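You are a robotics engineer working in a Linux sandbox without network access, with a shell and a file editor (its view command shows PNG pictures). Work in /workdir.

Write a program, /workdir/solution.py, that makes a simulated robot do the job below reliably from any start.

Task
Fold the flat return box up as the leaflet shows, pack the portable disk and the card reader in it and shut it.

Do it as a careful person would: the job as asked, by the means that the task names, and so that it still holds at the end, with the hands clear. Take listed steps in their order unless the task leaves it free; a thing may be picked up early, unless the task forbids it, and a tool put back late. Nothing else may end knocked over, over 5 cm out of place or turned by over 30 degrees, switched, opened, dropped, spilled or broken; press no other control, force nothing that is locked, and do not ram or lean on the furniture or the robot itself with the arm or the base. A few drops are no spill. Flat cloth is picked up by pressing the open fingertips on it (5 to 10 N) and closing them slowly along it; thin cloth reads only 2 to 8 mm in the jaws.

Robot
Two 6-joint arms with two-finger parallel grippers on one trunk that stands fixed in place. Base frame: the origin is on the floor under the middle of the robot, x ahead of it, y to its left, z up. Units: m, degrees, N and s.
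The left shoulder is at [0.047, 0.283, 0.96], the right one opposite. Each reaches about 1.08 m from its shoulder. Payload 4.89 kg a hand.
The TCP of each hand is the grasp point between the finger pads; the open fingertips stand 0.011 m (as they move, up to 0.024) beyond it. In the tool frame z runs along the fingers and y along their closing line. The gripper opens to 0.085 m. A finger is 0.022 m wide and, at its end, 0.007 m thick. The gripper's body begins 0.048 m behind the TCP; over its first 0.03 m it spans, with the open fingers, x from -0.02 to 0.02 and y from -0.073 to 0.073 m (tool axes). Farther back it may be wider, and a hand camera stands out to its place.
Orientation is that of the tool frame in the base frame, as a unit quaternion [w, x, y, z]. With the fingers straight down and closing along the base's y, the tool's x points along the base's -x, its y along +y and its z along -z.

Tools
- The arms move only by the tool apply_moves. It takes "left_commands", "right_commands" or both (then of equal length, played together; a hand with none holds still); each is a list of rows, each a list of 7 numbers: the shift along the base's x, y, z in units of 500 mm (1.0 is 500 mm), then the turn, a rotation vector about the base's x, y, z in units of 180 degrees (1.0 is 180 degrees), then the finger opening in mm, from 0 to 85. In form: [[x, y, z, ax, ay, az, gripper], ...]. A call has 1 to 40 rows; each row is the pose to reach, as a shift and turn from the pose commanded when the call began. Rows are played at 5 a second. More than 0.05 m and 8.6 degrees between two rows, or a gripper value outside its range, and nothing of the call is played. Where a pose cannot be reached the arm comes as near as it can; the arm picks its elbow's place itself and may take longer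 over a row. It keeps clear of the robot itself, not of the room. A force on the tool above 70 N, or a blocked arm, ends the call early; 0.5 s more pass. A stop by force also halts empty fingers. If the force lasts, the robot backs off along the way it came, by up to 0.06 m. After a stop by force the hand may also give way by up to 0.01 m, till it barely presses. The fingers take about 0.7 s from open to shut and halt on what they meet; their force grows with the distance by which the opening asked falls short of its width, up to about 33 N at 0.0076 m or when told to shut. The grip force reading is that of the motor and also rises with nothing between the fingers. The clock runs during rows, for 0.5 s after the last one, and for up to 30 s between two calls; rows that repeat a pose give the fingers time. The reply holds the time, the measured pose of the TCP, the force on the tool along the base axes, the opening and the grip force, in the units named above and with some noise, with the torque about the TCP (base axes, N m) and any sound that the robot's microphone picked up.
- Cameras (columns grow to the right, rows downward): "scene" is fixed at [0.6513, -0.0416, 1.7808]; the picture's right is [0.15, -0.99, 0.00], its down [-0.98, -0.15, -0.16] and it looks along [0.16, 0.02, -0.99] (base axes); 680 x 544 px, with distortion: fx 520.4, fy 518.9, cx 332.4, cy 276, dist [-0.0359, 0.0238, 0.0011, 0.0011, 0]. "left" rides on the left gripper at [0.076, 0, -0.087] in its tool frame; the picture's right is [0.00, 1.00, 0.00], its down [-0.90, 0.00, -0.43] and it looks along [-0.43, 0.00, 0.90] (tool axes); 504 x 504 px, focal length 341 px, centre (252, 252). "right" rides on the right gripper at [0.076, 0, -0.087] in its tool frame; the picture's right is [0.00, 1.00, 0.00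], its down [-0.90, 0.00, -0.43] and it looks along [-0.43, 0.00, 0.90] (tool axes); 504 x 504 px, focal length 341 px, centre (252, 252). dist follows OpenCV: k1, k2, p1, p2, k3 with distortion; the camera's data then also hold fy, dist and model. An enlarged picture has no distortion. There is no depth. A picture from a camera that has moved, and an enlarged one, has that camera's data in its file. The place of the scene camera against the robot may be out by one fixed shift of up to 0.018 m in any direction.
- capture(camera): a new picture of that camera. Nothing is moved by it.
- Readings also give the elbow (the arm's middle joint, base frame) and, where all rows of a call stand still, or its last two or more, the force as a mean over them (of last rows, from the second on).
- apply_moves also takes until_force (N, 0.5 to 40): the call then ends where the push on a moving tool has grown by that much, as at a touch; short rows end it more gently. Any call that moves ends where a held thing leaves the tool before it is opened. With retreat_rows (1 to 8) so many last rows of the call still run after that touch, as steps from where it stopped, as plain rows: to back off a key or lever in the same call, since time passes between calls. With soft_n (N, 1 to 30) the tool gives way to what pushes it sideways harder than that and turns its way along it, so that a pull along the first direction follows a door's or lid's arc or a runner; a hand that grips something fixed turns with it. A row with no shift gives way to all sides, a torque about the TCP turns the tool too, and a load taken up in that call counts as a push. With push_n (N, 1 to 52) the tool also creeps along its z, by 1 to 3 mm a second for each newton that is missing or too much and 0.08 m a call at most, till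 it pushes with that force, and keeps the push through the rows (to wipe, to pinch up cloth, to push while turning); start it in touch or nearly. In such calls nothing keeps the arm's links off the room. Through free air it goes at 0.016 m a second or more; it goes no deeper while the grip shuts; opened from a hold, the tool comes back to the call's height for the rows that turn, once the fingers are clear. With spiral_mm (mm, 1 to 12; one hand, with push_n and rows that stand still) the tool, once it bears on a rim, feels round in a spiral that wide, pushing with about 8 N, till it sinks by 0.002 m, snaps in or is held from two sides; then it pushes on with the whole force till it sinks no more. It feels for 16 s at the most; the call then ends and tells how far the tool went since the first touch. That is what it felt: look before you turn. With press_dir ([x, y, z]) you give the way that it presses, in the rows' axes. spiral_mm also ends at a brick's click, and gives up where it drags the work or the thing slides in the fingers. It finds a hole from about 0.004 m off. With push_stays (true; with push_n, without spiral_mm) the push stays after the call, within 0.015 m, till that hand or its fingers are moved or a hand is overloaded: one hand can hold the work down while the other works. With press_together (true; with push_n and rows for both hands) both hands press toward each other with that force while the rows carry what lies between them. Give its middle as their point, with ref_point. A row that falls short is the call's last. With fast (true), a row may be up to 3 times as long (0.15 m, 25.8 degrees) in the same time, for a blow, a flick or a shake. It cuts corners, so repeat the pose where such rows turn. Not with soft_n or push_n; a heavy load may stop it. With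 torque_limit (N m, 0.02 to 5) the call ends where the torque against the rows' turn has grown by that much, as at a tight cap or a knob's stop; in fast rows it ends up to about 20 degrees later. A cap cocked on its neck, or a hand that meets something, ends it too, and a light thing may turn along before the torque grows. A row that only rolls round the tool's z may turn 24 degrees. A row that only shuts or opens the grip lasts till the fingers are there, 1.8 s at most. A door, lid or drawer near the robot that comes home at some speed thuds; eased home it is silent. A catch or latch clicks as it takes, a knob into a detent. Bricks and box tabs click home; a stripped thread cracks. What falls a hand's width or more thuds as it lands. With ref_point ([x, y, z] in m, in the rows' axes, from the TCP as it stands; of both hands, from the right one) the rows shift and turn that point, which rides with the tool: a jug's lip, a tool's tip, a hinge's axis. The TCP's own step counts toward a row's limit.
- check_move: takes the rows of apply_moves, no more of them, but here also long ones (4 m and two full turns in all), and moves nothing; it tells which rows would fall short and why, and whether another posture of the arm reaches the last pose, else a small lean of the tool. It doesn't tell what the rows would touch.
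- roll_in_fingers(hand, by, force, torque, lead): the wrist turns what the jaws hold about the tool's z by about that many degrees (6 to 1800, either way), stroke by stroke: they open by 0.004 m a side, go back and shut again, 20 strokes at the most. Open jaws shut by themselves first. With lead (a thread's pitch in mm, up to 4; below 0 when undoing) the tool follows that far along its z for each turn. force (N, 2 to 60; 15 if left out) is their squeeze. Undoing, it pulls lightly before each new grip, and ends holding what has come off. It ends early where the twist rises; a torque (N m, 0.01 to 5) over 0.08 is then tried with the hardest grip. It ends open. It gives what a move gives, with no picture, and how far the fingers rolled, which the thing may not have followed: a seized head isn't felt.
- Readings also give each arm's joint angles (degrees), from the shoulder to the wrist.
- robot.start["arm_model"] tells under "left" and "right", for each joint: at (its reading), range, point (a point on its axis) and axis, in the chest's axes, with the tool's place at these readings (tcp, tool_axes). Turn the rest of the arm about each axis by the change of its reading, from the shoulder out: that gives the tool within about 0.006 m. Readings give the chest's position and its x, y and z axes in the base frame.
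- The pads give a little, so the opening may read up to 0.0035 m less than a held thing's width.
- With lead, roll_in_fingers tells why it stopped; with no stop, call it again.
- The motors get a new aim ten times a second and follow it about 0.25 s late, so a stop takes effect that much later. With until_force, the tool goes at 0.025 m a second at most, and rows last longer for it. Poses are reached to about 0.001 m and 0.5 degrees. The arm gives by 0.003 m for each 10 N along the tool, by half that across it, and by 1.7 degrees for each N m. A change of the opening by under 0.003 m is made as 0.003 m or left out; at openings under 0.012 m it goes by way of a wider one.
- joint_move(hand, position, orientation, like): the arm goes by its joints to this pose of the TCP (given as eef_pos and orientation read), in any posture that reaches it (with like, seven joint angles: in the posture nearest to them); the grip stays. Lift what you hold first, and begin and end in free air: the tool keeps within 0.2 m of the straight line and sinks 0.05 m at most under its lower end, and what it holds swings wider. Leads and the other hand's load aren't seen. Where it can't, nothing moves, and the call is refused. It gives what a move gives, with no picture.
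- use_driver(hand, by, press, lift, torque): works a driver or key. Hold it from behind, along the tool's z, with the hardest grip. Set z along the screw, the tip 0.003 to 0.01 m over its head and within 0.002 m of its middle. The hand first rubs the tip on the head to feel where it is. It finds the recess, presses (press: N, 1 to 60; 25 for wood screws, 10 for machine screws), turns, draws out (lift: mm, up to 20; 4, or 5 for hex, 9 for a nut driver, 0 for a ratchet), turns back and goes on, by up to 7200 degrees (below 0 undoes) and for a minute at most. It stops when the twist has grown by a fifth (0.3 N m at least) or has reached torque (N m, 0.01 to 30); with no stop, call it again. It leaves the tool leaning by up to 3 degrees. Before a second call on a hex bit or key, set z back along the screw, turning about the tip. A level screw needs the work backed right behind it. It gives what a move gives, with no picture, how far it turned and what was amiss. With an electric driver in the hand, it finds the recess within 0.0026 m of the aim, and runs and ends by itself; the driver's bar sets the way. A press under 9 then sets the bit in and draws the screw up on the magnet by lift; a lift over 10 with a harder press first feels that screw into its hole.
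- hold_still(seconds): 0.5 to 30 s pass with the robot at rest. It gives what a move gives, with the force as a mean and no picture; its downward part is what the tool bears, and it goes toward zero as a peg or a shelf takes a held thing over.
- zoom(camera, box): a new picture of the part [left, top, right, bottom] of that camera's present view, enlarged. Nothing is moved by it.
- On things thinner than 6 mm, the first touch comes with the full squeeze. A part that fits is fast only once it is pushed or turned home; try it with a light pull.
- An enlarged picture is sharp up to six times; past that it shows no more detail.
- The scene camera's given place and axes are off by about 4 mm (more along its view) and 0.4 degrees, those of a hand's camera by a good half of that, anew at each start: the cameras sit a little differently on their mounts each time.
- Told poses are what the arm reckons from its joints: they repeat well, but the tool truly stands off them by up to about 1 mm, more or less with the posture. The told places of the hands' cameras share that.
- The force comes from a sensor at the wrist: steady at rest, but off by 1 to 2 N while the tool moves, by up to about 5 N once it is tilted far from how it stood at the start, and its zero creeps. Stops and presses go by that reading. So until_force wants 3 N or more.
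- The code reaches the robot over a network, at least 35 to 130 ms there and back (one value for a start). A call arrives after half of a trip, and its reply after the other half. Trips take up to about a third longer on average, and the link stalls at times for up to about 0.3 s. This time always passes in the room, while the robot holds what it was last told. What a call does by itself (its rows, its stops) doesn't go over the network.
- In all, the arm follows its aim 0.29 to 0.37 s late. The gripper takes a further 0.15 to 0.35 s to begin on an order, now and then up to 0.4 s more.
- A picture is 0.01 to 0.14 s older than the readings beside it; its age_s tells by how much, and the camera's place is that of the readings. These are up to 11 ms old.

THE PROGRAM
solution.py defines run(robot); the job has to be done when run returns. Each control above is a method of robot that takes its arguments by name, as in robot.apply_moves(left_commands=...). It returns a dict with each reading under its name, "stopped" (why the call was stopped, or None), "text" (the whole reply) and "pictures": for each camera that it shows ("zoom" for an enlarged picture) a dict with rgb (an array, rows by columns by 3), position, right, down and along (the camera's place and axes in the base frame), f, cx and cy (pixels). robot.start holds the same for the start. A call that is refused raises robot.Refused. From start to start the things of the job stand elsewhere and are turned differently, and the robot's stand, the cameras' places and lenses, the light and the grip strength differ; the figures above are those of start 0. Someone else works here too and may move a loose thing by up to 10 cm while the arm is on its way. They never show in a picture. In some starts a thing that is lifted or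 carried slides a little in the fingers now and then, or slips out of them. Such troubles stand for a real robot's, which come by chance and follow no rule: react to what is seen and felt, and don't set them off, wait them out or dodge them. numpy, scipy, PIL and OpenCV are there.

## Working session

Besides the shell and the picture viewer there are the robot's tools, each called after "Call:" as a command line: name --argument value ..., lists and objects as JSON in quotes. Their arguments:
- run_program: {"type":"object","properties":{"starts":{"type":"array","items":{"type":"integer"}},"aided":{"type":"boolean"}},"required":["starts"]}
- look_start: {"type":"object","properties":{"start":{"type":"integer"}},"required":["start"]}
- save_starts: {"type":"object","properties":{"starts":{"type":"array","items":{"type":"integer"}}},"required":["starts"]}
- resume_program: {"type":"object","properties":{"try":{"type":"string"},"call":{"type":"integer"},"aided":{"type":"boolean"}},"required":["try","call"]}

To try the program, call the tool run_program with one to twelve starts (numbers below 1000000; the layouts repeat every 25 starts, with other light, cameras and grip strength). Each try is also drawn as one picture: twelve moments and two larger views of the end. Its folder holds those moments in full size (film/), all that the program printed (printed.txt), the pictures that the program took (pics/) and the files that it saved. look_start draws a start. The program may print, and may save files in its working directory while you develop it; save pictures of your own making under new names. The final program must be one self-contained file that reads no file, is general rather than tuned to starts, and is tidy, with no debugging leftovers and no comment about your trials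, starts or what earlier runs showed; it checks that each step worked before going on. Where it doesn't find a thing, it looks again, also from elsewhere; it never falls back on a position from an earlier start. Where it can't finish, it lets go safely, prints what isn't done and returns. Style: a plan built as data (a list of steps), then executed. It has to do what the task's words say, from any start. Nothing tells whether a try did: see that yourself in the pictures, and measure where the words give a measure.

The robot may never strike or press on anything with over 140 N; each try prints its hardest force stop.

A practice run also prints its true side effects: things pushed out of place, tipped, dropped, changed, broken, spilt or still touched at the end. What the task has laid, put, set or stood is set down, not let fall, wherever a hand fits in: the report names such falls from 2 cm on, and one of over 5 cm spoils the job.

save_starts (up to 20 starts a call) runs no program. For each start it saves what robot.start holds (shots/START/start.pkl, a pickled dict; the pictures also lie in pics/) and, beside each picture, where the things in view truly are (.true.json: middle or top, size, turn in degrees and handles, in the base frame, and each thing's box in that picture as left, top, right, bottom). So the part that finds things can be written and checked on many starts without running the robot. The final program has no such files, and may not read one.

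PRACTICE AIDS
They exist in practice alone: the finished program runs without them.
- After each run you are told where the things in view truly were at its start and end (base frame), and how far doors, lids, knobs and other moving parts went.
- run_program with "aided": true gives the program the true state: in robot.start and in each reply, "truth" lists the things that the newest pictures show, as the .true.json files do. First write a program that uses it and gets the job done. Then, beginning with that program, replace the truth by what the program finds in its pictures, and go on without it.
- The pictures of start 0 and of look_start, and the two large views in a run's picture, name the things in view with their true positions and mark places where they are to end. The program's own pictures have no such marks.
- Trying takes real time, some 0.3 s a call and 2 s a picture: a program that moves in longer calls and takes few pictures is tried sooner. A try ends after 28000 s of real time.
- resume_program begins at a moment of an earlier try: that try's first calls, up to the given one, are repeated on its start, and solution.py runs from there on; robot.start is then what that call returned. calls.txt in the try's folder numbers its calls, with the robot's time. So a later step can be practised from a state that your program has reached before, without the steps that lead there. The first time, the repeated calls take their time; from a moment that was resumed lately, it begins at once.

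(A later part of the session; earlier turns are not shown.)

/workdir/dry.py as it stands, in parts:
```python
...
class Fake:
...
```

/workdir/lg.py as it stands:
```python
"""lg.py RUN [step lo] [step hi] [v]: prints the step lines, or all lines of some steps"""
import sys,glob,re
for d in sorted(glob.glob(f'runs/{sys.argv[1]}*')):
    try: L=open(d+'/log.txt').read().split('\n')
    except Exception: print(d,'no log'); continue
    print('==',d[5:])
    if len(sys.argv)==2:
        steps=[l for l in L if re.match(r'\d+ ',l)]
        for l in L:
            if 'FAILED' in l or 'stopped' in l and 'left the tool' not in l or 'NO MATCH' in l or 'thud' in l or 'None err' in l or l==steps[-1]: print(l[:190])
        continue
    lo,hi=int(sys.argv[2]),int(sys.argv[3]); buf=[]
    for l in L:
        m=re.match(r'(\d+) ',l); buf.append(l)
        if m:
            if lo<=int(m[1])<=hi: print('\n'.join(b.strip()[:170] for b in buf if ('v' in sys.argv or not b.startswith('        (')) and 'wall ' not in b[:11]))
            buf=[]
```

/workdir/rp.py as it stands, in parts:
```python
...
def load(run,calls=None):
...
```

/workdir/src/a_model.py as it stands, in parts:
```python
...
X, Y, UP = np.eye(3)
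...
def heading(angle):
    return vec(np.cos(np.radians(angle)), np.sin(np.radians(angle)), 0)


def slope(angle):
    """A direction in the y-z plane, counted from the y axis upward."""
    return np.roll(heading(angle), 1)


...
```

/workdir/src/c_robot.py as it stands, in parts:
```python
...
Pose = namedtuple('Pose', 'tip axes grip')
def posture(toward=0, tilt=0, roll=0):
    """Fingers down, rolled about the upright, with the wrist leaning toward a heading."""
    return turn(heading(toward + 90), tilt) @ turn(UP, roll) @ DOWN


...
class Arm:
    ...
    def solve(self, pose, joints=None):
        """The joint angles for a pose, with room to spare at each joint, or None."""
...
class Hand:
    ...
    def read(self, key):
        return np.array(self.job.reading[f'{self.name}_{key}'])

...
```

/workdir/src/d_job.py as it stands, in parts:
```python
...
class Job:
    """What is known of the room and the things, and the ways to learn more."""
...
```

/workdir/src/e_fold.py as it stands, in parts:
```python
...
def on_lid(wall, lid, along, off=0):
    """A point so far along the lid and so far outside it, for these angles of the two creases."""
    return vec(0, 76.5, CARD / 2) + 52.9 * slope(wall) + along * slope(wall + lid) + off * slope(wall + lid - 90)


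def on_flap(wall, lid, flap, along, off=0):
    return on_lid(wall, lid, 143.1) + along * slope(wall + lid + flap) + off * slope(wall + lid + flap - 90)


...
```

```bash
cd /workdir && for s in 1 8 16 23 18; do python3 lg.py 046_start$s 18 18 v | head -64 | cut -c1-130 > /tmp/o$s.txt; done; head -40 /tmp/o1.txt; head -32 /tmp/o8.txt; head -32 /tmp/o16.txt; head -32 /tmp/o23.txt
```

```text
== 046_start1
(246) travel r [ -0.4 -65.4  65.9] F [1.6 1.2 0.3] gap 0.0
(247) press r [ -0.4 -64.6  63.6] F [-4.6  1.2 27.1] gap 0.0
(248) travel l [ -0.2  89.7 229.8] F [-0.2  0.2 -0.1] gap 0.0
[249] match l bw 24 f 62 lw 87 lid 2 rw 87 [767.7 123.6   0.1] err [0.1 0.8 0.2] | bw 26 fw 90 iw 94 lbe 88 lfe 90 llw 86 ls 90 lf
(250) travel l [  0.2 335.6  45.2] F [-0.8  1.   1.5] gap 0.0
(251) shut l [ -0.1 147.6 157.9] F [-0.6  1.8  0.9] gap 0.0
(252) shut l [  0.1  10.3 100.6] F [-1.1  2.3  2.9] gap 0.0
(253) ease_off r [ -2.4 -65.8  68.9] F [1.5 1.1 0.4] gap 0.0
(254) shut r [  0.5 -85.1 130.3] F [0.8 0.9 0.1] gap 0.0
(255) shut r [  0.5 -76.5 109.1] F [1.1 1.3 1.4] gap 0.0
(256) shut l [ 0.4 87.6 42.3] F [-1.   1.3  2.2] gap 0.0
(257) shut r [  0.7 -74.1  61.5] F [ 0.7 -0.2  1.4] gap 0.0
(258) shut l [ -0.1  -0.  110.2] F [-0.6  1.   0.8] gap 0.0
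(259) shut l [  0.7 -12.2  82.1] F [-0.8  2.   3.5] gap 0.0
(260) shut r [  -0.1 -113.9   81.5] F [1.  1.  0.4] gap 0.0
(261) shut l [  0.3 -33.9  59.1] F [-0.3  0.2  3.2] gap 0.0
(262) shut l [  0.  -33.4  87.8] F [-0.5  0.5  0.8] gap 0.0
(263) travel r [ -87.3 -299.6  189.7] F [0.7 0.9 0.2] gap 0.0
(264) travel l [  0.5 129.7 230.8] F [-0.5  0.   0.3] gap 0.0
[265] match l bw 90 f 88 lw 87 lid 92 rw 87 [767.9 123.4  -0.3] err [-0.3  0.  -0.1] | bw 90 iw 94 lbe 90 lfe 90 llw 88 ls 90 lid 
lid 84..94
18 shut the box [265] 650s room 8 err [-0.3  0.  -0.1] | bw 90 iw 94 lbe 90 lfe 90 llw 88 ls 90 lid 90 lf 90 rbe 90 rlw 88 rs 89 w
== 046_start16
(250) travel r [ -0.4 -65.1  66.1] F [1.  0.6 1.4] gap 0.0
(251) press r [ -0.2 -64.4  63.6] F [-5.   1.2 27. ] gap 0.0
(252) travel l [  0.1  90.  230. ] F [-0.7  0.1  0.7] gap 0.0
[253] match l bw 24 f 63 lw 88 lid 2 rw 86 [768.2 123.4  -0.4] err [ 0.6 -1.  -0.1] | bw 27 fw 90 iw 95 lbe 88 lfe 90 llw 87 ls 90
(254) travel l [ -0.2 335.1  45.3] F [-1.2  0.9  1.3] gap 0.0
(255) shut l [ -0.1 147.  158.1] F [-1.5  1.8  0.8] gap 0.0
(256) shut l [  0.1  10.5 100.7] F [-0.7  2.5  2.2] gap 0.0
(257) ease_off r [ -1.5 -64.2  69.7] F [1.1 0.7 0.4] gap 0.0
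(258) shut r [ -0.1 -84.6 129.7] F [0.9 0.3 0.7] gap 0.0
(259) shut r [  0.3 -76.4 108.6] F [0.7 0.9 1.5] gap 0.0
(260) shut l [ 0.2 87.8 42.1] F [-0.6  0.9  1.4] gap 0.0
(261) shut r [  0.6 -73.7  61.2] F [ 0.7 -0.5  1.6] gap 0.0
(262) shut l [ -0.5  -0.3 110.2] F [-0.7  1.9  1.6] gap 0.0
(263) shut l [ -0.3  -3.  102.6] F [-1.2  1.   1.3] gap 0.0 touch
18 shut the box FAILED [263] Trouble('the flap did not go in') line [1115, 22]
(264) travel l [-211.   374.6  230.5] F [-0.6  0.5  0.1] gap 0.0
== 046_start8
(254) travel r [  0.3 -65.1  66.9] F [1.  0.7 0.8] gap 0.0
(255) press r [  0.4 -64.4  63.1] F [-4.9  0.1 26.7] gap 0.0
(256) travel l [ -0.5  90.1 230.3] F [ 0.5  0.2 -0. ] gap 0.0
[257] match l bw 25 f 63 lw 88 lid 1 rw 87 [767.4 123.4   0.1] err [-0.4 -0.4  0.1] | bw 26 fw 90 iw 93 lbe 88 lfe 90 llw 87 ls 90
(258) travel l [  0.5 335.6  45.2] F [0.1 0.2 0.5] gap 0.0
(259) shut l [ -0.1 146.6 157.9] F [0.1 1.3 0.1] gap 0.0
(260) shut l [  0.    9.5 100.4] F [0.1 2.1 1.8] gap 0.0
(261) ease_off r [ -0.3 -65.8  68.3] F [1.1 0.6 0.6] gap 0.0
(262) shut r [ -0.3 -85.7 130.2] F [ 0.9  0.1 -0.3] gap 0.0
(263) shut r [  0.  -77.2 109. ] F [0.9 0.5 1.8] gap 0.0
(264) shut l [ 0.3 87.1 41.8] F [-0.1  1.4  0.6] gap 0.0
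(265) shut r [  0.3 -73.7  61.5] F [ 0.7 -1.4  1.2] gap 0.0
(266) shut l [  0.1  -0.5 109.9] F [-0.2  1.3  0.4] gap 0.0
(267) shut l [  0.5  -2.7 103.4] F [0.7 1.6 1.2] gap 0.0 touch
18 shut the box FAILED [267] Trouble('the flap did not go in') line [1115, 22]
(268) travel l [-207.   377.   230.2] F [ 0.5  0.2 -0.4] gap 0.0
(269) travel r [-208.6 -383.5  230.3] F [-0.3  1.5  0.2] gap 0.0
(270) travel l [ -0.   59.8 229.6] F [ 0.4  0.2 -0.1] gap 0.0
[271] NO MATCH l bw 90 f 63 lw 88 lid 57 rw 87 [767.4 123.4   0.1] err [-1.2  3.4 -0.4] | bw 47 fw 90 iw 93 lbe 88 llw 87 ls 89 li
[272] match l bw 95 f 66 lw 88 lid 81 rw 70 [767.7 119.8   0.4] err [-0.9 -0.2 -0.1] | bw 47 fw 90 iw 93 lbe 88 llw 87 ls 89 lid 3
(273) travel l [ -0.5  42.1 230.6] F [ 0.3  0.5 -0.3] gap 0.0
[274] match l bw 96 f 70 lw 88 lid 80 rw 70 [767.9 120.3   0.5] err [-0.7  0.3 -0. ] | bw 47 fw 90 iw 93 lbe 88 llw 87 ls 89 lid 3
(275) travel l [-85.6 300.6 230. ] F [ 0.2  0.1 -0.3] gap 0.0
(276) travel r [ -0.4 -65.3  66.4] F [0.9 0.8 1.2] gap 0.0
(277) press r [ -0.2 -64.5  63. ] F [-5.7  1.4 27. ] gap 0.0
(278) travel l [  0.3  90.4 229.8] F [0.3 0.4 0.1] gap 0.0
[279] match l bw 97 f 70 lw 88 lid 81 rw 70 [768.5 120.6   0.5] err [-0.2  0.7 -0.2] | fw 90 iw 93 lbe 88 lfe 90 llw 87 ls 89 lid 
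(280) travel l [ -0.2 334.9  45.4] F [-0.3  0.2  0.4] gap 0.0
(281) shut l [  0.4 146.6 157.9] F [0.1 1.  0.2] gap 0.0
(282) shut l [  0.2   9.3 100.1] F [-0.   1.2  0.9] gap 0.0
(283) ease_off r [ -0.8 -66.   68. ] F [ 0.9 -0.   0.1] gap 0.0
== 046_start16
(250) travel r [ -0.4 -65.1  66.1] F [1.  0.6 1.4] gap 0.0
(251) press r [ -0.2 -64.4  63.6] F [-5.   1.2 27. ] gap 0.0
(252) travel l [  0.1  90.  230. ] F [-0.7  0.1  0.7] gap 0.0
[253] match l bw 24 f 63 lw 88 lid 2 rw 86 [768.2 123.4  -0.4] err [ 0.6 -1.  -0.1] | bw 27 fw 90 iw 95 lbe 88 lfe 90 llw 87 ls 90
(254) travel l [ -0.2 335.1  45.3] F [-1.2  0.9  1.3] gap 0.0
(255) shut l [ -0.1 147.  158.1] F [-1.5  1.8  0.8] gap 0.0
(256) shut l [  0.1  10.5 100.7] F [-0.7  2.5  2.2] gap 0.0
(257) ease_off r [ -1.5 -64.2  69.7] F [1.1 0.7 0.4] gap 0.0
(258) shut r [ -0.1 -84.6 129.7] F [0.9 0.3 0.7] gap 0.0
(259) shut r [  0.3 -76.4 108.6] F [0.7 0.9 1.5] gap 0.0
(260) shut l [ 0.2 87.8 42.1] F [-0.6  0.9  1.4] gap 0.0
(261) shut r [  0.6 -73.7  61.2] F [ 0.7 -0.5  1.6] gap 0.0
(262) shut l [ -0.5  -0.3 110.2] F [-0.7  1.9  1.6] gap 0.0
(263) shut l [ -0.3  -3.  102.6] F [-1.2  1.   1.3] gap 0.0 touch
18 shut the box FAILED [263] Trouble('the flap did not go in') line [1115, 22]
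(264) travel l [-211.   374.6  230.5] F [-0.6  0.5  0.1] gap 0.0
(265) travel r [-205.4 -385.8  230. ] F [-0.   0.5  0.4] gap 0.0
(266) travel l [  0.2  59.3 229.5] F [-0.7  0.2  1.1] gap 0.0
[267] NO MATCH l bw 90 f 63 lw 88 lid 57 rw 86 [768.2 123.4  -0.4] err [-0.6  2.  -0.2] | bw 47 fw 90 iw 94 lbe 88 llw 87 ls 90 li
[268] match l bw 96 f 86 lw 88 lid 79 rw 86 [768.6 121.7  -0.1] err [-0.2  0.3  0.1] | bw 47 fw 90 iw 94 lbe 88 llw 87 ls 90 lid 3
(269) travel l [ -0.1  42.6 229.9] F [-0.8  0.7  0.6] gap 0.0
[270] match l bw 97 f 83 lw 88 lid 80 rw 86 [769.1 120.   -0.1] err [ 0.3 -1.4  0.1] | bw 47 fw 90 iw 94 lbe 88 llw 87 ls 90 lid 3
(271) travel l [-89.7 299.6 230. ] F [-0.9  0.7  0.7] gap 0.0
(272) travel r [ -0.1 -65.1  67.2] F [1.2 0.9 1.3] gap 0.0
(273) press r [ -0.2 -64.5  63.7] F [-5.4  0.  26.9] gap 0.0
(274) travel l [  1.   90.6 229.7] F [-0.8  0.7  0.7] gap 0.0
[275] match l bw 99 f 83 lw 88 lid 80 rw 86 [769.7 120.5  -0. ] err [ 0.9 -0.7 -0.1] | fw 90 iw 94 lbe 88 lfe 90 llw 87 ls 90 lid 
(276) travel l [ -0.2 334.1  44.5] F [-0.8  0.8  1.3] gap 0.0
(277) shut l [  0.4 146.6 157.5] F [-0.6  0.7  0.7] gap 0.0
(278) shut l [ -0.1   9.1 100.3] F [-1.2  1.2  2.2] gap 0.0
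(279) ease_off r [ -0.8 -65.7  68.6] F [1.3 0.8 1. ] gap 0.0
== 046_start23
(271) travel r [  0.3 -65.2  67. ] F [0.8 0.5 2.3] gap 0.0
(272) press r [  0.4 -64.8  62.5] F [-5.6  0.5 27.1] gap 0.0
(273) travel l [  0.8  89.5 229.6] F [ 0.3 -0.1  0.5] gap 0.0
[274] match l bw 24 f 63 lw 87 lid 2 rw 87 [742.6 123.5  -0.1] err [ 0.8 -0.7 -0.1] | bw 26 fw 90 iw 92 lbe 88 lfe 90 llw 87 ls 90
(275) travel l [ -0.  335.9  45.4] F [1.  0.8 0.6] gap 0.0
(276) shut l [ -0.1 147.3 157.8] F [1.4 1.7 0.3] gap 0.0
(277) shut l [ -0.2  10.7 100.4] F [1.4 2.9 1.4] gap 0.0
(278) ease_off r [ -4.4 -65.2  69.6] F [-0.1  0.6  0.1] gap 0.0
(279) shut r [  0.9 -85.7 129.9] F [ 0.  -0.1  0.9] gap 0.0
(280) shut r [  0.7 -76.8 109.3] F [0.9 0.4 2.4] gap 0.0
(281) shut l [-0.2 87.8 41.5] F [1.5 1.1 0.4] gap 0.0
(282) shut r [  0.7 -74.   61.8] F [ 0.4 -1.   1.8] gap 0.0
(283) shut l [  0.1   0.4 110.1] F [1.1 1.8 0.6] gap 0.0
(284) shut l [  0.4  -2.8 102.7] F [1.3 0.6 1.4] gap 0.0 touch
18 shut the box FAILED [284] Trouble('the flap did not go in') line [1115, 22]
(285) travel l [-184.1  376.1  230.3] F [ 0.1 -0.3  0.4] gap 0.0
(286) travel r [-181.4 -384.1  229.9] F [ 0.2 -0.1  0.2] gap 0.0
(287) travel l [ -0.   60.1 229.4] F [ 0.4 -0.4  0.5] gap 0.0
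[288] NO MATCH l bw 90 f 63 lw 87 lid 57 rw 87 [742.6 123.5  -0.1] err [ 0.2  2.5 -0.2] | bw 46 fw 90 iw 92 lbe 88 llw 87 ls 90 li
[289] match l bw 94 f 60 lw 87 lid 85 rw 87 [742.6 120.1  -0.1] err [ 0.2 -0.9 -0.3] | bw 46 fw 90 iw 92 lbe 88 llw 87 ls 90 lid 3
(290) travel l [  0.4  42.3 230.7] F [ 0.2 -0.3  0.5] gap 0.0
[291] match l bw 97 f 70 lw 87 lid 80 rw 87 [743.4 120.   -0.1] err [ 1.  -1.  -0.2] | bw 46 fw 90 iw 92 lbe 88 llw 87 ls 90 lid 3
(292) travel l [-63.8 299.6 229.9] F [0.5 0.2 0.2] gap 0.0
(293) travel r [ -0.9 -65.3  67.2] F [0.4 1.1 2.1] gap 0.0
(294) press r [ -0.8 -65.8  62.8] F [-5.2 -0.1 26.9] gap 0.0
(295) travel l [  0.3  89.8 229.3] F [ 0.5 -0.   0.3] gap 0.0
[296] match l bw 100 f 70 lw 87 lid 80 rw 87 [743.4 119.9  -0. ] err [ 0.7 -1.  -0.1] | fw 90 iw 92 lbe 88 lfe 90 llw 87 ls 90 lid
(297) travel l [  0.8 335.   44.9] F [1.  0.8 0.6] gap 0.0
(298) shut l [  0.4 146.7 157.3] F [1.3 0.4 0.2] gap 0.0
(299) shut l [  0.3   9.9 100.3] F [1.8 1.4 0.7] gap 0.0
(300) ease_off r [ -0.6 -65.5  69. ] F [0.3 0.2 1.4] gap 0.0
```

```bash
cd /workdir && python3 lg.py 046_start4 15 17 v | cut -c1-150 | tail -50
```

```text
== 046_start4
(213) travel l [-88.7 299.5 229.6] F [ 0.1 -1.1 -0.3] gap 0.0
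(214) ease_off r [-3.1 14.5 34.9] F [ 0.8 -0.6 -1.3] gap 0.0
(215) travel r [  41.  -306.1  149.8] F [ 0.6 -0.6 -0.7] gap 0.0
[216] seen portable disk [ 841.7 -133.1  -27.8] err [-0.3 -1.1  0.2]
(217) travel r [  71.8 -255.6   41.9] F [ 0.2 -0.2 -0.5] gap 74.9
(219) take r [  71.6 -255.8   19.7] F [ 0.2 -0.1  0. ] gap 74.9
(220) touch r [  72.  -255.6    1.6] F [ 0.  -0.2 -0.2] gap 74.9
(221) set_jaws r [  72.1 -255.5    1.8] F [-0.3 -0.1 -0.2] gap 51.9
(222) set_down r [21.9  5.7 73.3] F [ 0.2 -0.5 -1.6] gap 51.9
(223) touch r [22.8  6.   5. ] F [ 0.1 -0.6  0.4] gap 51.9 touch
(224) set_jaws r [21.7  5.6  4.9] F [ 0.4 -0.3 -0.4] gap 61.2
(225) set_down r [ 21.5 -15.8  81.4] F [ 0.2 -0.3 -1. ] gap 61.2
(226) travel r [-34.5 -49.3 150.6] F [ 0.8 -0.4 -0.6] gap 0.0
[227] match r bw 24 f 61 lw 88 lid 2 rw 86 [768.4 122.3  -0.3] err [ 0.2 -1.1 -0.1] | bw 26 fw 90 iw 93 lbe 88 lfe 90 llw 88 ls 90 lf 62 rbe 88 rfe 90
[227] seen portable disk [792. 130. -90.] err [2. 2. 0.] in box [23.6  7.8  0. ]
15 he portable disk [227] 552s room 114 err [ 0.2 -1.1 -0.1] | bw 26 fw 90 iw 93 lbe 88 lfe 90 llw 88 ls 90 lf 62 rbe 88 rfe 90 rs 89 wt 86
(228) travel r [-21.8   8.   29. ] F [ 1.  -0.3  0. ] gap 0.0
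(229) touch r [-21.6   7.9   8.5] F [ 0.5 -0.4 -0.4] gap 0.0
(230) push_aside r [10.7  8.3  9. ] F [ 0.1 -0.2 -0.8] gap 0.0
(231) push_aside r [-5.8  8.7  8.8] F [ 0.7 -0.4 -0.4] gap 0.0
(232) travel r [-34.  -50.1 150.2] F [ 0.9 -0.4 -0.2] gap 0.0
[233] match r bw 24 f 61 lw 89 lid 2 rw 86 [768.3 122.   -0.3] err [ 0.1 -1.4 -0.1] | bw 26 fw 90 iw 93 lbe 88 lfe 90 llw 88 ls 90 lf 62 rbe 88 rfe 90
[233] seen portable disk [819. 130. -90.] err [ 2.  2. -2.] in box [50.7  8.3  0. ]
16  beside the disk [233] 566s room 184 err [ 0.1 -1.4 -0.1] | bw 26 fw 90 iw 93 lbe 88 lfe 90 llw 88 ls 90 lf 62 rbe 88 rfe 90 rs 89 wt 86
(234) travel r [ 222.4 -369.3  149.9] F [ 0.9 -0.4 -0.5] gap 0.0
[235] seen card reader [1021.  -199.2   15.4] err [-0.  -1.2  0.4]
(236) travel r [ 256.9 -319.5   44.4] F [ 0.6 -0.5  0.2] gap 65.9
(238) travel r [ 220.2 -368.9  150.3] F [ 0.7 -0.1 -0.8] gap 0.0
[239] seen card reader [1094.8 -179.7   14.9] err [ 0.8 -0.7 -0.1]
(240) travel r [ 227.1 -362.5  150.4] F [ 0.8 -0.4 -0.5] gap 0.0
[241] seen card reader [1095.1 -179.7   14.8] err [ 1.1 -0.7 -0.2]
17 pack the card reader FAILED [241] Trouble('the card reader cannot be pushed to a better place') line [1314, 1264, 1240]
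(242) travel l [-210.5  377.5  230.9] F [ 0.4 -1.1  0.1] gap 0.0
(243) travel r [-206.2 -383.5  230.3] F [0.2 0.  0. ] gap 0.0
(244) travel l [ -0.5  59.6 229.3] F [ 0.1 -0.7 -0.1] gap 0.0
[245] match l bw 25 f 58 lw 88 lid 1 rw 87 [768.5 123.9  -0. ] err [0.3 0.5 0.2] | bw 26 fw 90 iw 93 lbe 88 llw 88 ls 90 lf 62 rbe 88 rlw 87 rs 89 wt 
(246) travel l [-88.6 300.7 230.6] F [ 0.2 -1.1 -0.1] gap 0.0
(247) travel r [ 225.2 -366.   149.8] F [ 1.  -0.3 -0.3] gap 0.0
[248] seen card reader [1094.9 -179.8   15.1] err [ 0.9 -0.8  0.1]
17 pack the card reader FAILED [248] Trouble('the card reader cannot be pushed to a better place') line [1314, 1264, 1240]
(249) travel l [-208.5  375.9  230.1] F [ 0.4  0.  -0.2] gap 0.0
(250) travel r [-209.  -384.6  229.9] F [-0.2 -0.2 -0.2] gap 0.0
(251) travel l [ -0.2  59.9 229.8] F [ 0.3 -0.6  0.1] gap 0.0
[252] match l bw 25 f 58 lw 89 lid 2 rw 88 [768.8 124.    0. ] err [0.6 0.6 0.2] | bw 26 fw 90 iw 93 lbe 88 llw 88 ls 90 lf 62 rbe 88 rlw 87 rs 89 wt 
(253) travel l [-88.5 300.2 229.7] F [-0.4 -0.3 -0.3] gap 0.0
(254) travel r [ 224.9 -365.4  150. ] F [ 0.9 -0.4 -0.2] gap 0.0
[255] seen card reader [1094.8 -180.    14.8] err [ 0.8 -1.  -0.2]
17 pack the card reader FAILED [255] Trouble('the card reader cannot be pushed to a better place') line [1314, 1264, 1240]
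```

```bash
cd /workdir && ls runs/046_start16; sed -n '260,266p' runs/046_start16/calls.txt | cut -c1-400; grep -n "touch" runs/046_start8/log.txt | tail -5; sed -n '/(283)/,$p' runs/046_start8/log.txt | cut -c1-140 | tail -42
```

```text
calls.txt
film
film.png
log.txt
model.pkl
pics
pics.pkl
printed.txt
solution.py
states.pkl
260 647.7 s apply_moves
261 652.8 s apply_moves
262 655.6 s apply_moves
263 657.2 s apply_moves
264 661.6 s apply_moves
265 666.1 s apply_moves
266 669.5 s apply_moves
268:        (235) touch r [-22.7   4.6   8.5] F [-0.3  0.3 -0.2] gap 0.0
280:        (246) touch r [ 149.4 -235.6    2.7] F [ 0.1 -0.1  0. ] gap 66.4
283:        (249) touch r [-24.4   5.6   5.9] F [-0.3  0.6  0.6] gap 44.0 touch
304:        (267) shut l [  0.5  -2.7 103.4] F [0.7 1.6 1.2] gap 0.0 touch
327:        (289) shut l [  0.4  -2.5 103. ] F [-0.2  0.6  0.3] gap 0.0 touch
        (283) ease_off r [ -0.8 -66.   68. ] F [ 0.9 -0.   0.1] gap 0.0
        (284) shut r [ -0.1 -85.  130.6] F [-0.3  0.6 -0.2] gap 0.0
        (285) shut r [  0.  -76.3 109.6] F [1.2 0.6 1. ] gap 0.0
        (286) shut l [ 0.5 87.5 41.5] F [0.3 1.6 0.6] gap 0.0
        (287) shut r [ -0.1 -73.9  62.2] F [-0.1 -0.1  1.1] gap 0.0
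        (288) shut l [  0.5  -0.7 109.9] F [0.3 1.7 0.8] gap 0.0
        (289) shut l [  0.4  -2.5 103. ] F [-0.2  0.6  0.3] gap 0.0 touch
18 shut the box FAILED [289] Trouble('the flap did not go in') line [1115, 22]
        (290) travel l [-205.5  380.1  230.3] F [ 0.2  0.2 -0.5] gap 0.0
        (291) travel r [-212.1 -379.7  230.2] F [-0.7  0.6 -1. ] gap 0.0
        (292) travel l [  0.2  59.7 230. ] F [0.4 0.1 0.1] gap 0.0
   [293] match l bw 92 f 69 lw 88 lid 82 rw 70 [768.7 119.    1.1] err [-0.9  0.4  0. ] | bw 48 fw 90 iw 92 lbe 88 llw 87 ls 89 lid 38 lf 57
        (294) travel l [-83.3 301.6 229.9] F [0.2 0.1 0.2] gap 0.0
        (295) travel r [ -0.8 -65.4  66.3] F [1.4 0.5 0.9] gap 0.0
        (296) press r [  0.1 -64.5  63. ] F [-5.9  0.1 26.8] gap 0.0
        (297) travel l [  1.2  90.  229.9] F [ 0.   0.3 -0.1] gap 0.0
   [298] match l bw 95 f 68 lw 88 lid 82 rw 70 [769.1 119.3   1. ] err [-0.6  0.6  0. ] | fw 90 iw 92 lbe 88 lfe 90 llw 87 ls 89 lid 38 lf 5
        (299) travel l [  0.3 335.1  44.4] F [-0.3  0.3  0.7] gap 0.0
        (300) shut l [ -0.1 147.  156.8] F [-0.1  0.3  0.4] gap 0.0
        (301) shut l [-0.  10.1 99.2] F [-0.1  0.9  0.9] gap 0.0
        (302) ease_off r [ -0.4 -65.4  68.8] F [ 1.  -0.   0.4] gap 0.0
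        (303) shut r [  0.  -85.1 129.8] F [ 0.7 -0.2 -0.3] gap 0.0
        (304) shut r [ -0.3 -76.8 108.7] F [0.7 0.7 0.5] gap 0.0
        (305) shut l [ 0.1 88.3 41.3] F [0.3 1.4 0.7] gap 0.0
        (306) shut r [  0.1 -74.5  61.2] F [0.7 0.1 0.9] gap 0.0
        (307) shut l [  0.2  -0.3 109.5] F [0.1 0.7 0.5] gap 0.0
        (308) shut l [  0.4 -12.6  81.3] F [0.4 1.8 2.9] gap 0.0
        (309) shut r [   0.  -113.6   81. ] F [ 0.6  0.4 -0.5] gap 0.0
        (310) shut l [  0.4 -33.6  58.3] F [ 0.  -0.1  2.3] gap 0.0
        (311) shut l [ -0.3 -33.4  87.6] F [ 0.5  0.5 -0.1] gap 0.0
        (312) travel r [ -94.7 -298.5  190.4] F [-0.8  1.2 -0.2] gap 0.0
        (313) travel l [  0.2 130.  230.2] F [ 0.2  0.3 -0.1] gap 0.0
   [314] match l bw 89 f 88 lw 88 lid 92 rw 70 [769.5 118.1   1. ] err [-0.7 -0.1 -0.3] | bw 89 fw 90 iw 91 lbe 90 llw 88 ls 89 lid 91 lf 89
      lid 84..94
18 shut the box [314] 802s room 8 err [-0.7 -0.1 -0.3] | bw 89 fw 90 iw 91 lbe 90 llw 88 ls 89 lid 91 lf 89 rbe 90 rlw 88 rs 89 wt 88
      wall 1500 pics 71 moves 1392 cpu 38
        (315) travel l [-202.8  385.4  230. ] F [1.  0.3 0.2] gap 0.0
        (316) travel r [-216.4 -374.5  229.7] F [ 0.   0.7 -0.2] gap 0.0
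```

```bash
cd /workdir && cat dry.py rp.py mc.py; cat reach.py | head -30
```

```text
"""kinematic dry run: dry.py starts..."""
import pickle,json,types,sys,glob,time
exec(''.join(open(f).read() for f in sorted(glob.glob('src/*.py'))))
np.set_printoptions(precision=0,suppress=True,linewidth=200)
V='v' in sys.argv; _tc=table_corner
class Fake:
    Refused=type('Refused',(Exception,),{})
    def __init__(s,d):
        s.start=d; s.r={k:v for k,v in d.items() if k!='pictures'}; s.t=0; s.pics=0; s.bad=[]; s.elbow=99
        s.arm={n:Arm(d['arm_model'][n],np.array(d['chest position'])) for n in('left','right')}
    def apply_moves(s,**k):
        n='left' if 'left_commands' in k else 'right'; rows=k[n+'_commands']; r=s.r=dict(s.r)
        p0=1000*np.array(r[n+'_eef_pos']); R0=Rotation.from_quat(np.roll(r[n+'_orientation'],-1)).as_matrix()
        q=np.array(r[n+'_joint angles'],float); last=(p0,R0); assert len(rows)<=40
        for row in rows:
            p=p0+500*np.array(row[:3]); R=turn(180*np.array(row[3:6]),1)@R0
            assert np.linalg.norm(p-last[0])<50 and np.linalg.norm(turn_of(R@last[1].T))<8.6,(np.linalg.norm(p-last[0]),np.linalg.norm(turn_of(R@last[1].T))); last=p,R
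            assert 0<=row[6]<=85
            j=s.arm[n].solve(Pose(p+24*R[:,2],R,0),q[Arm.JOINTS])
            if j is None: s.bad.append((n,(p+24*R[:,2]).round()))
            else: q[Arm.JOINTS]=j; s.elbow=min(s.elbow,j[2])
        s.t+=len(rows)*.2+.7
        r[n+'_eef_pos']=p/1000; r[n+'_orientation']=np.roll(Rotation.from_matrix(R).as_quat(),1); r[n+'_joint angles']=q; r[n+'_finger_gap']=rows[-1][6]/1000
        r['stopped']=None; r[n+'_contact_force']=[0,0,30*('push_n' in k)]; return r
def require(h,t):
    if not h and any(w in t for w in('meet','reach','stands')): print('      !!',t,sys._getframe(1).f_code.co_name,[(sys._getframe(i).f_code.co_name,sys._getframe(i).f_lineno) for i in(4,5)],round(ROOM[0]),*WHERE())
def WHERE():
    f=sys._getframe(2).f_locals
    if 'others' not in f: return ()
    a=f['self'].arm.balls(f['joints']); b=f['others']; D=np.linalg.norm(a[0][:,None]-b[0],axis=2)-a[1][:,None]-b[1]; i,j=np.unravel_index(D.argmin(),D.shape)
    return f['self'].name,job.box.local(f['row'].tip),job.box.local(f['self'].other.tip),divmod(int(i),8),divmod(int(j),8)
def view(job,c): job.robot.pics+=1; return c
Job.view=view; Job.match_box=lambda *a,**k:True; Job.measure=lambda *a,**k:(90,90)
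fit=lambda *a,**k:Fit(1,0); table_corner=lambda *a:EDGE
search=lambda v,t,y:(1,TRUE[t.name].copy())
ROOM=[1e3]; _rb=room_between; _ap=Hand.keep_apart
def ap(h,rows):
    global room_between
    def rb(a,b): r=_rb(a,b); ROOM[0]=min(ROOM[0],r); return r
    room_between=rb; _ap(h,rows); room_between=_rb
Hand.keep_apart=ap
_sj=Hand.set_jaws
def sj(h,g,rest=2):
    _sj(h,g,rest)
    if g==0: h.job.reading[h.name+'_finger_gap']=0.003
Hand.set_jaws=sj
_sl=slide
def slide(job,item,good):
    b=item.pose; _sl(job,item,good); TRUE[item.name]=item.pose; print('      slide',item.name,b,'->',item.pose)
_sd=set_down
def set_down(job,item,g,x):
    if V: print('      grasp',g.tilt,g.flip)
    _sd(job,item,g,x); TRUE[item.name]=vec(*job.box.at(47 if x>0 else x,3,0)[:2],90)
for s in [int(a) for a in sys.argv[1:] if a.isdigit()]:
    d=pickle.load(open(f'shots/{s}/start.pkl','rb')); T={}
    for f in glob.glob(f'shots/{s}/pics/*.true.json'): T.update({t['name']:t for t in json.load(open(f))['things']})
    TRUE={k.replace('flat return ',''):vec(t['centre'][0]*1000,t['centre'][1]*1000,t['yaw']) for k,t in T.items() if k in('flat return box','portable disk','card reader')}
    TRUE.setdefault('card reader',vec(1010,-120,-66))
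    EDGE=_tc([View('scene',d['pictures']['scene'],{'scene':np.zeros(6)})],740)
    r=Fake(d); job=Job(r); print('start',s)
    only=[int(a[1:]) for a in sys.argv if a[0]=='@']
    for i,st in enumerate(PLAN):
        ROOM[0]=1e3; r.bad=[]; r.elbow=99
        if only and i not in only: continue
        try: st.action(job,*st.arguments)
        except Trouble as e: print('      TROUBLE',e)
        if i==0: job.box.floor=740; [setattr(it,'floor',740) for it in job.items.values()]
        if V or r.bad or ROOM[0]<(8 if i not in (9,17) else -3): print(f'  {i} {st.name}: t {r.t:.0f} pics {r.pics} room {ROOM[0]:.0f} elbow {r.elbow:.0f}',len(r.bad),r.bad[:1],r.bad[-1:])
"""replay helpers: load(run) -> list of (call, camera, view, truth, job)"""
import pickle,json,types,sys,glob,time
exec(''.join(open(f).read() for f in sorted(glob.glob('src/*.py'))))
from PIL import Image
np.set_printoptions(precision=1,suppress=True,linewidth=200)
_d=open('dev.py').read(); exec(_d[_d.index('PIV='):_d.index('class Spy')]); exec(_d[_d.index('def truepose'):_d.index('def report')])
START=pickle.load(open('shots/0/start.pkl','rb'))
def load(run,calls=None):
    d=glob.glob(f'runs/{run}')[0]
    for n,c,p,t,s in pickle.load(open(d+'/pics.pkl','rb')):
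        if calls and n not in calls: continue
        job=Job(types.SimpleNamespace(start=START)); st=pickle.loads(s)
        job.box.pose,job.box.floor,job.box.angles=st.pop('box')
        for k,v in st.pop('items').items(): job.items[k].pose,job.items[k].floor=v
        st.pop('hands'); job.__dict__.update(st)
        p={**p,'rgb':cv2.imdecode(p['rgb'],1)}
        v=View(c,p,job.mounts); v.rgb=p['rgb']
        yield n,c,v,t,job
def draw(v,things=(),mask=None):
    im=v.rgb.copy()
    if mask is not None: im[mask]=im[mask]//2+(127,0,127)
    for th in things:
        for part,c in th.plates().items():
            cv2.polylines(im,[np.int32(cv2.convexHull(np.float32(v.project(c)))*16)],True,(0,255,0),1,cv2.LINE_AA,4)
    return im
def show(ims,n=3,H=420):
    ims=[cv2.resize(i,(i.shape[1]*H//i.shape[0],H),interpolation=cv2.INTER_AREA) for i in ims]; w=max(i.shape[1] for i in ims)
    W=np.zeros((H*((len(ims)+n-1)//n),w*min(n,len(ims)),3),np.uint8)
    for k,i in enumerate(ims): W[k//n*H:k//n*H+H,k%n*w:k%n*w+i.shape[1]]=i
    Image.fromarray(W).save('v/m.png')
import sys; sys.argv=['x']
exec(open('dry.py').read())
slide=_sl
rng=np.random.default_rng(1)
Hand.go=lambda h,*a,**k:False; Hand.travel=lambda *a,**k:None; Hand.touch=lambda *a,**k:False
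for s,name,pose in ((23,'card reader',(1009,-125,-66)),(18,'portable disk',(1008,-60,-59)),(19,'card reader',(960,-58,-71)),(21,'card reader',(994,-121,-47)),(17,'card reader',(961,-164,97)),(16,'card reader',(1024,-329,-61)),(7,'card reader',(960,-90,83)),(0,'card reader',(958,-103,65))):
    d=pickle.load(open(f'shots/{s}/start.pkl','rb')); r=Fake(d); job=Job(r)
    job.corner=_tc([View('scene',d['pictures']['scene'],{'scene':np.zeros(6)})],740); job.box.pose=job.work_pose=vec(np.clip(765,job.corner[0]+100,job.corner[0]+140),122,0)
    it=job.items[name]; it.floor=740; out=[]
    for k in range(8):
        it.pose=pose+rng.uniform(-1,1,3)*(4,4,1.5); p=it.pose.copy()
        g=find_grasp(job,it)
        if g: out.append(f'g{g.tilt}'); continue
        try: slide(job,it,lambda s:find_grasp(job,it,s) and find_grasp(job,it,0.75*s)); out.append(str((it.pose-p)[:2].round().astype(int).tolist()))
        except Trouble: out.append('FAIL')
    print(s,job.corner,*out)
import pickle,sys
exec(open('lib0.py').read())
d=pickle.load(open('shots/0/start.pkl','rb'))
m=d['arm_model']; 
if __name__=='__main__':
    for h in HANDS:
        print(h,{k:np.round(np.array(v,float),3).tolist() for k,v in m[h].items()})
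chest=np.array(d['chest position'])
ARM={h:Arm(m[h],chest) for h in HANDS}
def margin(h,tip,R):
    """extra distance (mm) outward that is still reachable; q"""
    A=ARM[h]; q=A.at.copy(); p0,R0,_,_=A.fk(q); p=tip-TIP*R[:,2]
    rv=Rot.from_matrix(R@R0.T).as_rotvec()
    for t in np.linspace(0,1,9)[1:]:
        q,ok=A.ik(p0+(p-p0)*t+np.array([-0.15,0,0])*np.sin(t*np.pi),Rot.from_rotvec(rv*t).as_matrix()@R0,q)
    return ok,q
if __name__=='__main__':
    B=Box(0.7627,0.2207,0.3)
    for R,n in ((lean(0,0,90),'v90'),(lean(0,0,0),'v0'),(lean(180,20,0),'l20'),(lean(180,20,179),'l20 180'),(lean(180,20,-179),'l20 -180')):
        for P in ((0,-58,91),(0,-50,86),(0,-40,76),(0,-28,56)):
            print(n,P,margin('right',B.p(*P),R))
```

```bash
cd /workdir && cat > x1.py <<'E'
TRACE={18:'bw lid lf llw rlw fw'.split()}
SPLIT=5
E
python3 build.py from=046_start16:18 only=18 extra=x1.py loud=0
```

```text
resume runs/046_start16 call 249
```

Call:
resume_program --try "046_start16" --call 249 --aided true

```text
start 16: the program ran to its end; ended at 674 s after 90 calls; force stops 0; side effects: return box lid is still touched; return box flap is still touched; picture: runs/047_start16/film.png
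truly, at the start (base frame, m): flat return box middle [0.812, 0.089, 0.741], turned 1.0 degrees; portable disk middle [0.843, -0.249, 0.748], turned -138.0 degrees; flat return box inside top [0.812, 0.091, 0.743], turned 1.0 degrees; card reader middle [1.024, -0.329, 0.748], turned -61.0 degrees; flat return box inner wall middle [0.814, -0.073, 0.741], turned to -0.0 degrees (shut 90.0, open 0.0); flat return box left front ear middle [0.695, -0.015, 0.741], turned to -0.0 degrees (shut 90.0, open 0.0); laser pickup middle [0.728, 0.65, 0.745], turned -80.0 degrees; flat return box wall top middle [0.813, -0.044, 0.741], turned to -0.0 degrees (shut 90.0, open 0.0); flat return box front wall middle [0.813, -0.014, 0.741], turned to -0.0 degrees (shut 90.0, open 0.0)
truly, at the end (base frame, m): flat return box middle [0.769, 0.123, 0.741], turned 0.0 degrees; flat return box wall top middle [0.768, 0.05, 0.795], turned to 84.6 degrees (shut 90.0, open 0.0); flat return box lid flap middle [0.768, 0.056, 0.848], turned to 61.2 degrees (shut 90.0, open 0.0); flat return box lid middle [0.769, 0.138, 0.827], turned to 64.5 degrees (shut 90.0, open 0.0); flat return box front wall middle [0.768, 0.047, 0.768], turned to 89.5 degrees (shut 90.0, open 0.0); flat return box left lid wing middle [0.681, 0.126, 0.811], turned to 87.7 degrees (shut 90.0, open 0.0); flat return box right lid wing middle [0.857, 0.125, 0.811], turned to 87.2 degrees (shut 90.0, open 0.0); flat return box back wall middle [0.769, 0.201, 0.768], turned to 88.2 degrees (shut 90.0, open 0.0); flat return box left side middle [0.677, 0.124, 0.768], turned to 89.6 degrees (shut 90.0, open 0.0); leaflet middle [1.202, 0.09, 0.873], turned -89.0 degrees
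truly, parts that move: flat return box inner wall turns from 90 (shut) to 0 (open) degrees: -0 at the start, -0.2 to 127.1 on the way, 94.5 at the end; flat return box left front ear turns from 90 (shut) to 0 (open) degrees: -0 at the start, -78.8 to 90.1 on the way, 89.6 at the end; flat return box wall top turns from 90 (shut) to 0 (open) degrees: -0 at the start, -0 to 86.2 on the way, 84.6 at the end; flat return box front wall turns from 90 (shut) to 0 (open) degrees: -0 at the start, -0 to 90.5 on the way, 89.5 at the end; flat return box left lid wing turns from 90 (shut) to 0 (open) degrees: 0 at the start, 0 to 167.3 on the way, 87.7 at the end; flat return box lid flap turns from 90 (shut) to 0 (open) degrees: 0 at the start, 0 to 130.3 on the way, 61.2 at the end; flat return box lid turns from 90 (shut) to 0 (open) degrees: 0 at the start, -0.2 to 69.3 on the way, 64.5 at the end; flat return box left back ear turns from 90 (shut) to 0 (open) degrees: 0 at the start, -78.8 to 90 on the way, 90 at the end
```

```bash
cd /workdir; cut -c1-130 runs/047_start16/log.txt; ls runs/047_start16/film
```

```text
        (251) travel r [  0.3 -64.7  66.2] F [1.3 0.7 0.8] gap 0.0
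            T bw 27 fw 90 llw 87 lid -0 lf 63 rlw 87 moved [0.5 0.1 0.3]
        (255) press r [  0.4 -63.7  63.9] F [-5.6  1.3 27.1] gap 0.0
            T bw 27 fw 90 llw 87 lid -0 lf 63 rlw 87 moved [0.5 0.1 0.3]
        (259) travel l [  0.3  89.9 230. ] F [-0.6  0.1  0.5] gap 0.0
            T bw 27 fw 90 llw 87 lid -0 lf 63 rlw 87 moved [0.5 0.1 0.3]
   [263] match l bw 25 f 63 lw 88 lid 2 rw 86 [768.4 123.2  -0.4] err [ 0.8 -1.2 -0.1] | bw 27 fw 90 iw 95 lbe 88 lfe 90 llw 87 ls
        (264) travel l [ -0.1 334.8  45.1] F [-1.3  0.8  0.8] gap 0.0
            T bw 27 fw 90 llw 87 lid -0 lf 63 rlw 87 moved [-0.2  1.2 -0.1]
        (268) go l [ -0.3 245.5  77.2] F [-1.1  1.   0.7] gap 0.0
            T bw 32 fw 90 llw 87 lid -0 lf 63 rlw 87 moved [0.  1.2 0.1]
        (272) go l [  0.1 197.7 130.4] F [-1.2  1.4  0.3] gap 0.0
            T bw 51 fw 90 llw 87 lid 3 lf 63 rlw 87 moved [0.  1.2 0.1]
        (276) go l [ -0.5 147.4 158. ] F [-1.2  1.6  0.3] gap 0.0
            T bw 66 fw 90 llw 87 lid 6 lf 63 rlw 87 moved [0.  1.2 0.1]
        (280) go l [ -0.2 104.4 136.5] F [-0.6  1.7  1.4] gap 0.0
            T bw 79 fw 90 llw 87 lid 7 lf 63 rlw 87 moved [0.  1.2 0.1]
        (284) go l [ -0.2  77.3 117.9] F [-0.3  2.   2.4] gap 0.0
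            T bw 90 fw 90 llw 87 lid 8 lf 63 rlw 87 moved [0.  1.2 0.1]
        (288) go l [  0.1  54.3 111.2] F [-0.5  3.   2.6] gap 0.0
            T bw 90 fw 90 llw 87 lid 27 lf 63 rlw 87 moved [0.  1.2 0.1]
        (292) go l [-0.1 34.2 95.8] F [-0.1  2.6  2.7] gap 0.0
            T bw 90 fw 90 llw 87 lid 48 lf 63 rlw 87 moved [ 0.   1.  -0.1]
        (296) go l [ -0.1  10.  100.7] F [-1.   2.7  2.5] gap 0.0
            T bw 90 fw 90 llw 88 lid 56 lf 63 rlw 87 moved [ 0.2  1.  -0.1]
        (300) ease_off r [ -1.5 -63.6  69.5] F [1.2 0.8 0.5] gap 0.0
            T bw 90 fw 90 llw 88 lid 56 lf 63 rlw 87 moved [ 0.2  1.  -0.1]
        (304) shut r [ -0.2 -85.5 129.7] F [0.7 0.4 0.4] gap 0.0
            T bw 90 fw 90 llw 88 lid 57 lf 63 rlw 87 moved [ 0.2  1.  -0.1]
        (308) shut r [  0.2 -76.8 108.6] F [1.  0.6 1.7] gap 0.0
            T bw 90 fw 90 llw 88 lid 58 lf 68 rlw 87 moved [0.2 1.2 0.1]
        (312) shut l [-0.1 87.7 42.4] F [-0.7  1.5  1.4] gap 0.0
            T bw 90 fw 90 llw 88 lid 57 lf 71 rlw 87 moved [0.2 1.2 0.1]
        (316) go r [  0.  -74.7  96. ] F [ 1.2 -0.2  2. ] gap 0.0
            T bw 90 fw 90 llw 88 lid 60 lf 85 rlw 87 moved [0.2 1.2 0.1]
        (320) go r [  0.2 -69.7  83. ] F [ 1.2 -1.   2.2] gap 0.0
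            T bw 90 fw 90 llw 88 lid 63 lf 101 rlw 87 moved [0.2 1.2 0.1]
        (324) go r [  0.1 -70.   71. ] F [ 1.5 -1.2  2.2] gap 0.0
            T bw 90 fw 90 llw 88 lid 68 lf 104 rlw 87 moved [0.2 1.2 0.1]
        (328) go r [  0.8 -74.1  61.7] F [ 0.7 -0.1  1.8] gap 0.0
            T bw 90 fw 90 llw 88 lid 69 lf 100 rlw 87 moved [0.2 1.2 0.1]
        (332) shut l [  0.1  -0.2 110.2] F [-0.7  2.   1.6] gap 0.0
            T bw 90 fw 90 llw 88 lid 56 lf 68 rlw 87 moved [0.2 0.4 0.1]
        (336) shut l [-0.1 -4.  99.8] F [-0.5  2.9  2.4] gap 0.0 touch
            T bw 88 fw 90 llw 88 lid 64 lf 61 rlw 87 moved [0.3 0.4 0.1]
18 shut the box FAILED [339] Trouble('the flap did not go in') line [1115, 22]
00_0s.png
01_63s.png
02_116s.png
03_193s.png
04_305s.png
05_473s.png
06_621s.png
07_636s.png
08_646s.png
09_655s.png
10_667s.png
11_674s.png
```

```bash
cd /workdir && cat > t1.py <<'E'
import sys; sys.argv=['x']
exec(open('dry.py').read())
d=pickle.load(open('shots/4/start.pkl','rb')); r=Fake(d); job=Job(r); A=job.right.arm
print(A.points, A.limits, A.rest)
base=A.points[0]*(1,1,0)
for dev in (0,15,30,45):
  for tilt in (35,45,55,62,70,78):
    out=[]
    for D in range(950,1200,4):
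        j=A.solve(Pose(base+D*heading(13)+748*UP,posture(193+dev,tilt,193+dev),0))
        if j is not None: out.append((D,j[2]))
    print(dev,tilt,[ (max([D for D,e in out if e>m] or [0])) for m in (15,8,0)])
# astride states
for lid,flap,rad,g in ((58,63,28,40),(60,70,28,40),(62,85,27,40),(66,105,25,40),(71,110,24,40),(75,104,22,40),(78,100,20,40)):
    low=on_flap(90,lid,flap,rad,1.5); p0=on_lid(90,lid,0,1.5); dd=slope(90+lid); w=low-p0
    s=w@dd-np.sqrt(g*g-(w@w-(w@dd)**2)); up=on_lid(90,lid,s,1.5); u=up-low
    print(lid,flap,'along',round(s),'tilt',round(np.degrees(np.arctan2(u[2],u[1]))),'low',low,'edge',on_flap(90,lid,flap,46.5,1.5))
E
python3 t1.py
```

```text
[[  60. -420.  960.]
 [  47. -283.  960.]
 [  39. -415. 1384.]
 [ 417. -380. 1287.]
 [ 405. -253. 1287.]
 [ 505. -244. 1187.]] [[-170.  -95.    2.  -66. -170. -175.]
 [ 170.  112.  164.  273.  170.  175.]] [  5.  -3. 107. 104.  90.   5.]
0 35 [0, 0, 0]
0 45 [0, 0, 0]
0 55 [0, 0, 0]
0 62 [0, 0, 0]
0 70 [0, 0, 0]
0 78 [0, 0, 0]
15 35 [1046, 1054, 1054]
15 45 [1070, 1074, 1074]
15 55 [1078, 1082, 1082]
15 62 [1078, 1082, 1082]
15 70 [1030, 1030, 1030]
15 78 [0, 0, 0]
30 35 [1034, 1042, 1042]
30 45 [1054, 1058, 1058]
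30 55 [1062, 1066, 1066]
30 62 [1058, 1062, 1062]
30 70 [1046, 1050, 1050]
30 78 [1026, 1030, 1030]
45 35 [1014, 1018, 1018]
45 45 [1030, 1034, 1034]
45 55 [1034, 1042, 1042]
45 62 [1034, 1038, 1038]
45 70 [1018, 1026, 1026]
45 78 [994, 998, 998]
58 63 along 127 tilt 8 low [  0. -70. 117.] edge [  0. -85. 108.]
60 70 along 125 tilt 13 low [  0. -70. 109.] edge [  0. -84.  97.]
62 85 along 119 tilt 17 low [  0. -66. 100.] edge [  0. -76.  83.]
66 105 along 108 tilt 17 low [  0. -60.  88.] edge [  0. -63.  67.]
71 110 along 105 tilt 19 low [  0. -60.  77.] edge [  0. -59.  54.]
75 104 along 107 tilt 20 low [  0. -64.  69.] edge [  0. -64.  45.]
78 100 along 107 tilt 20 low [  0. -66.  64.] edge [  0. -67.  38.]
```

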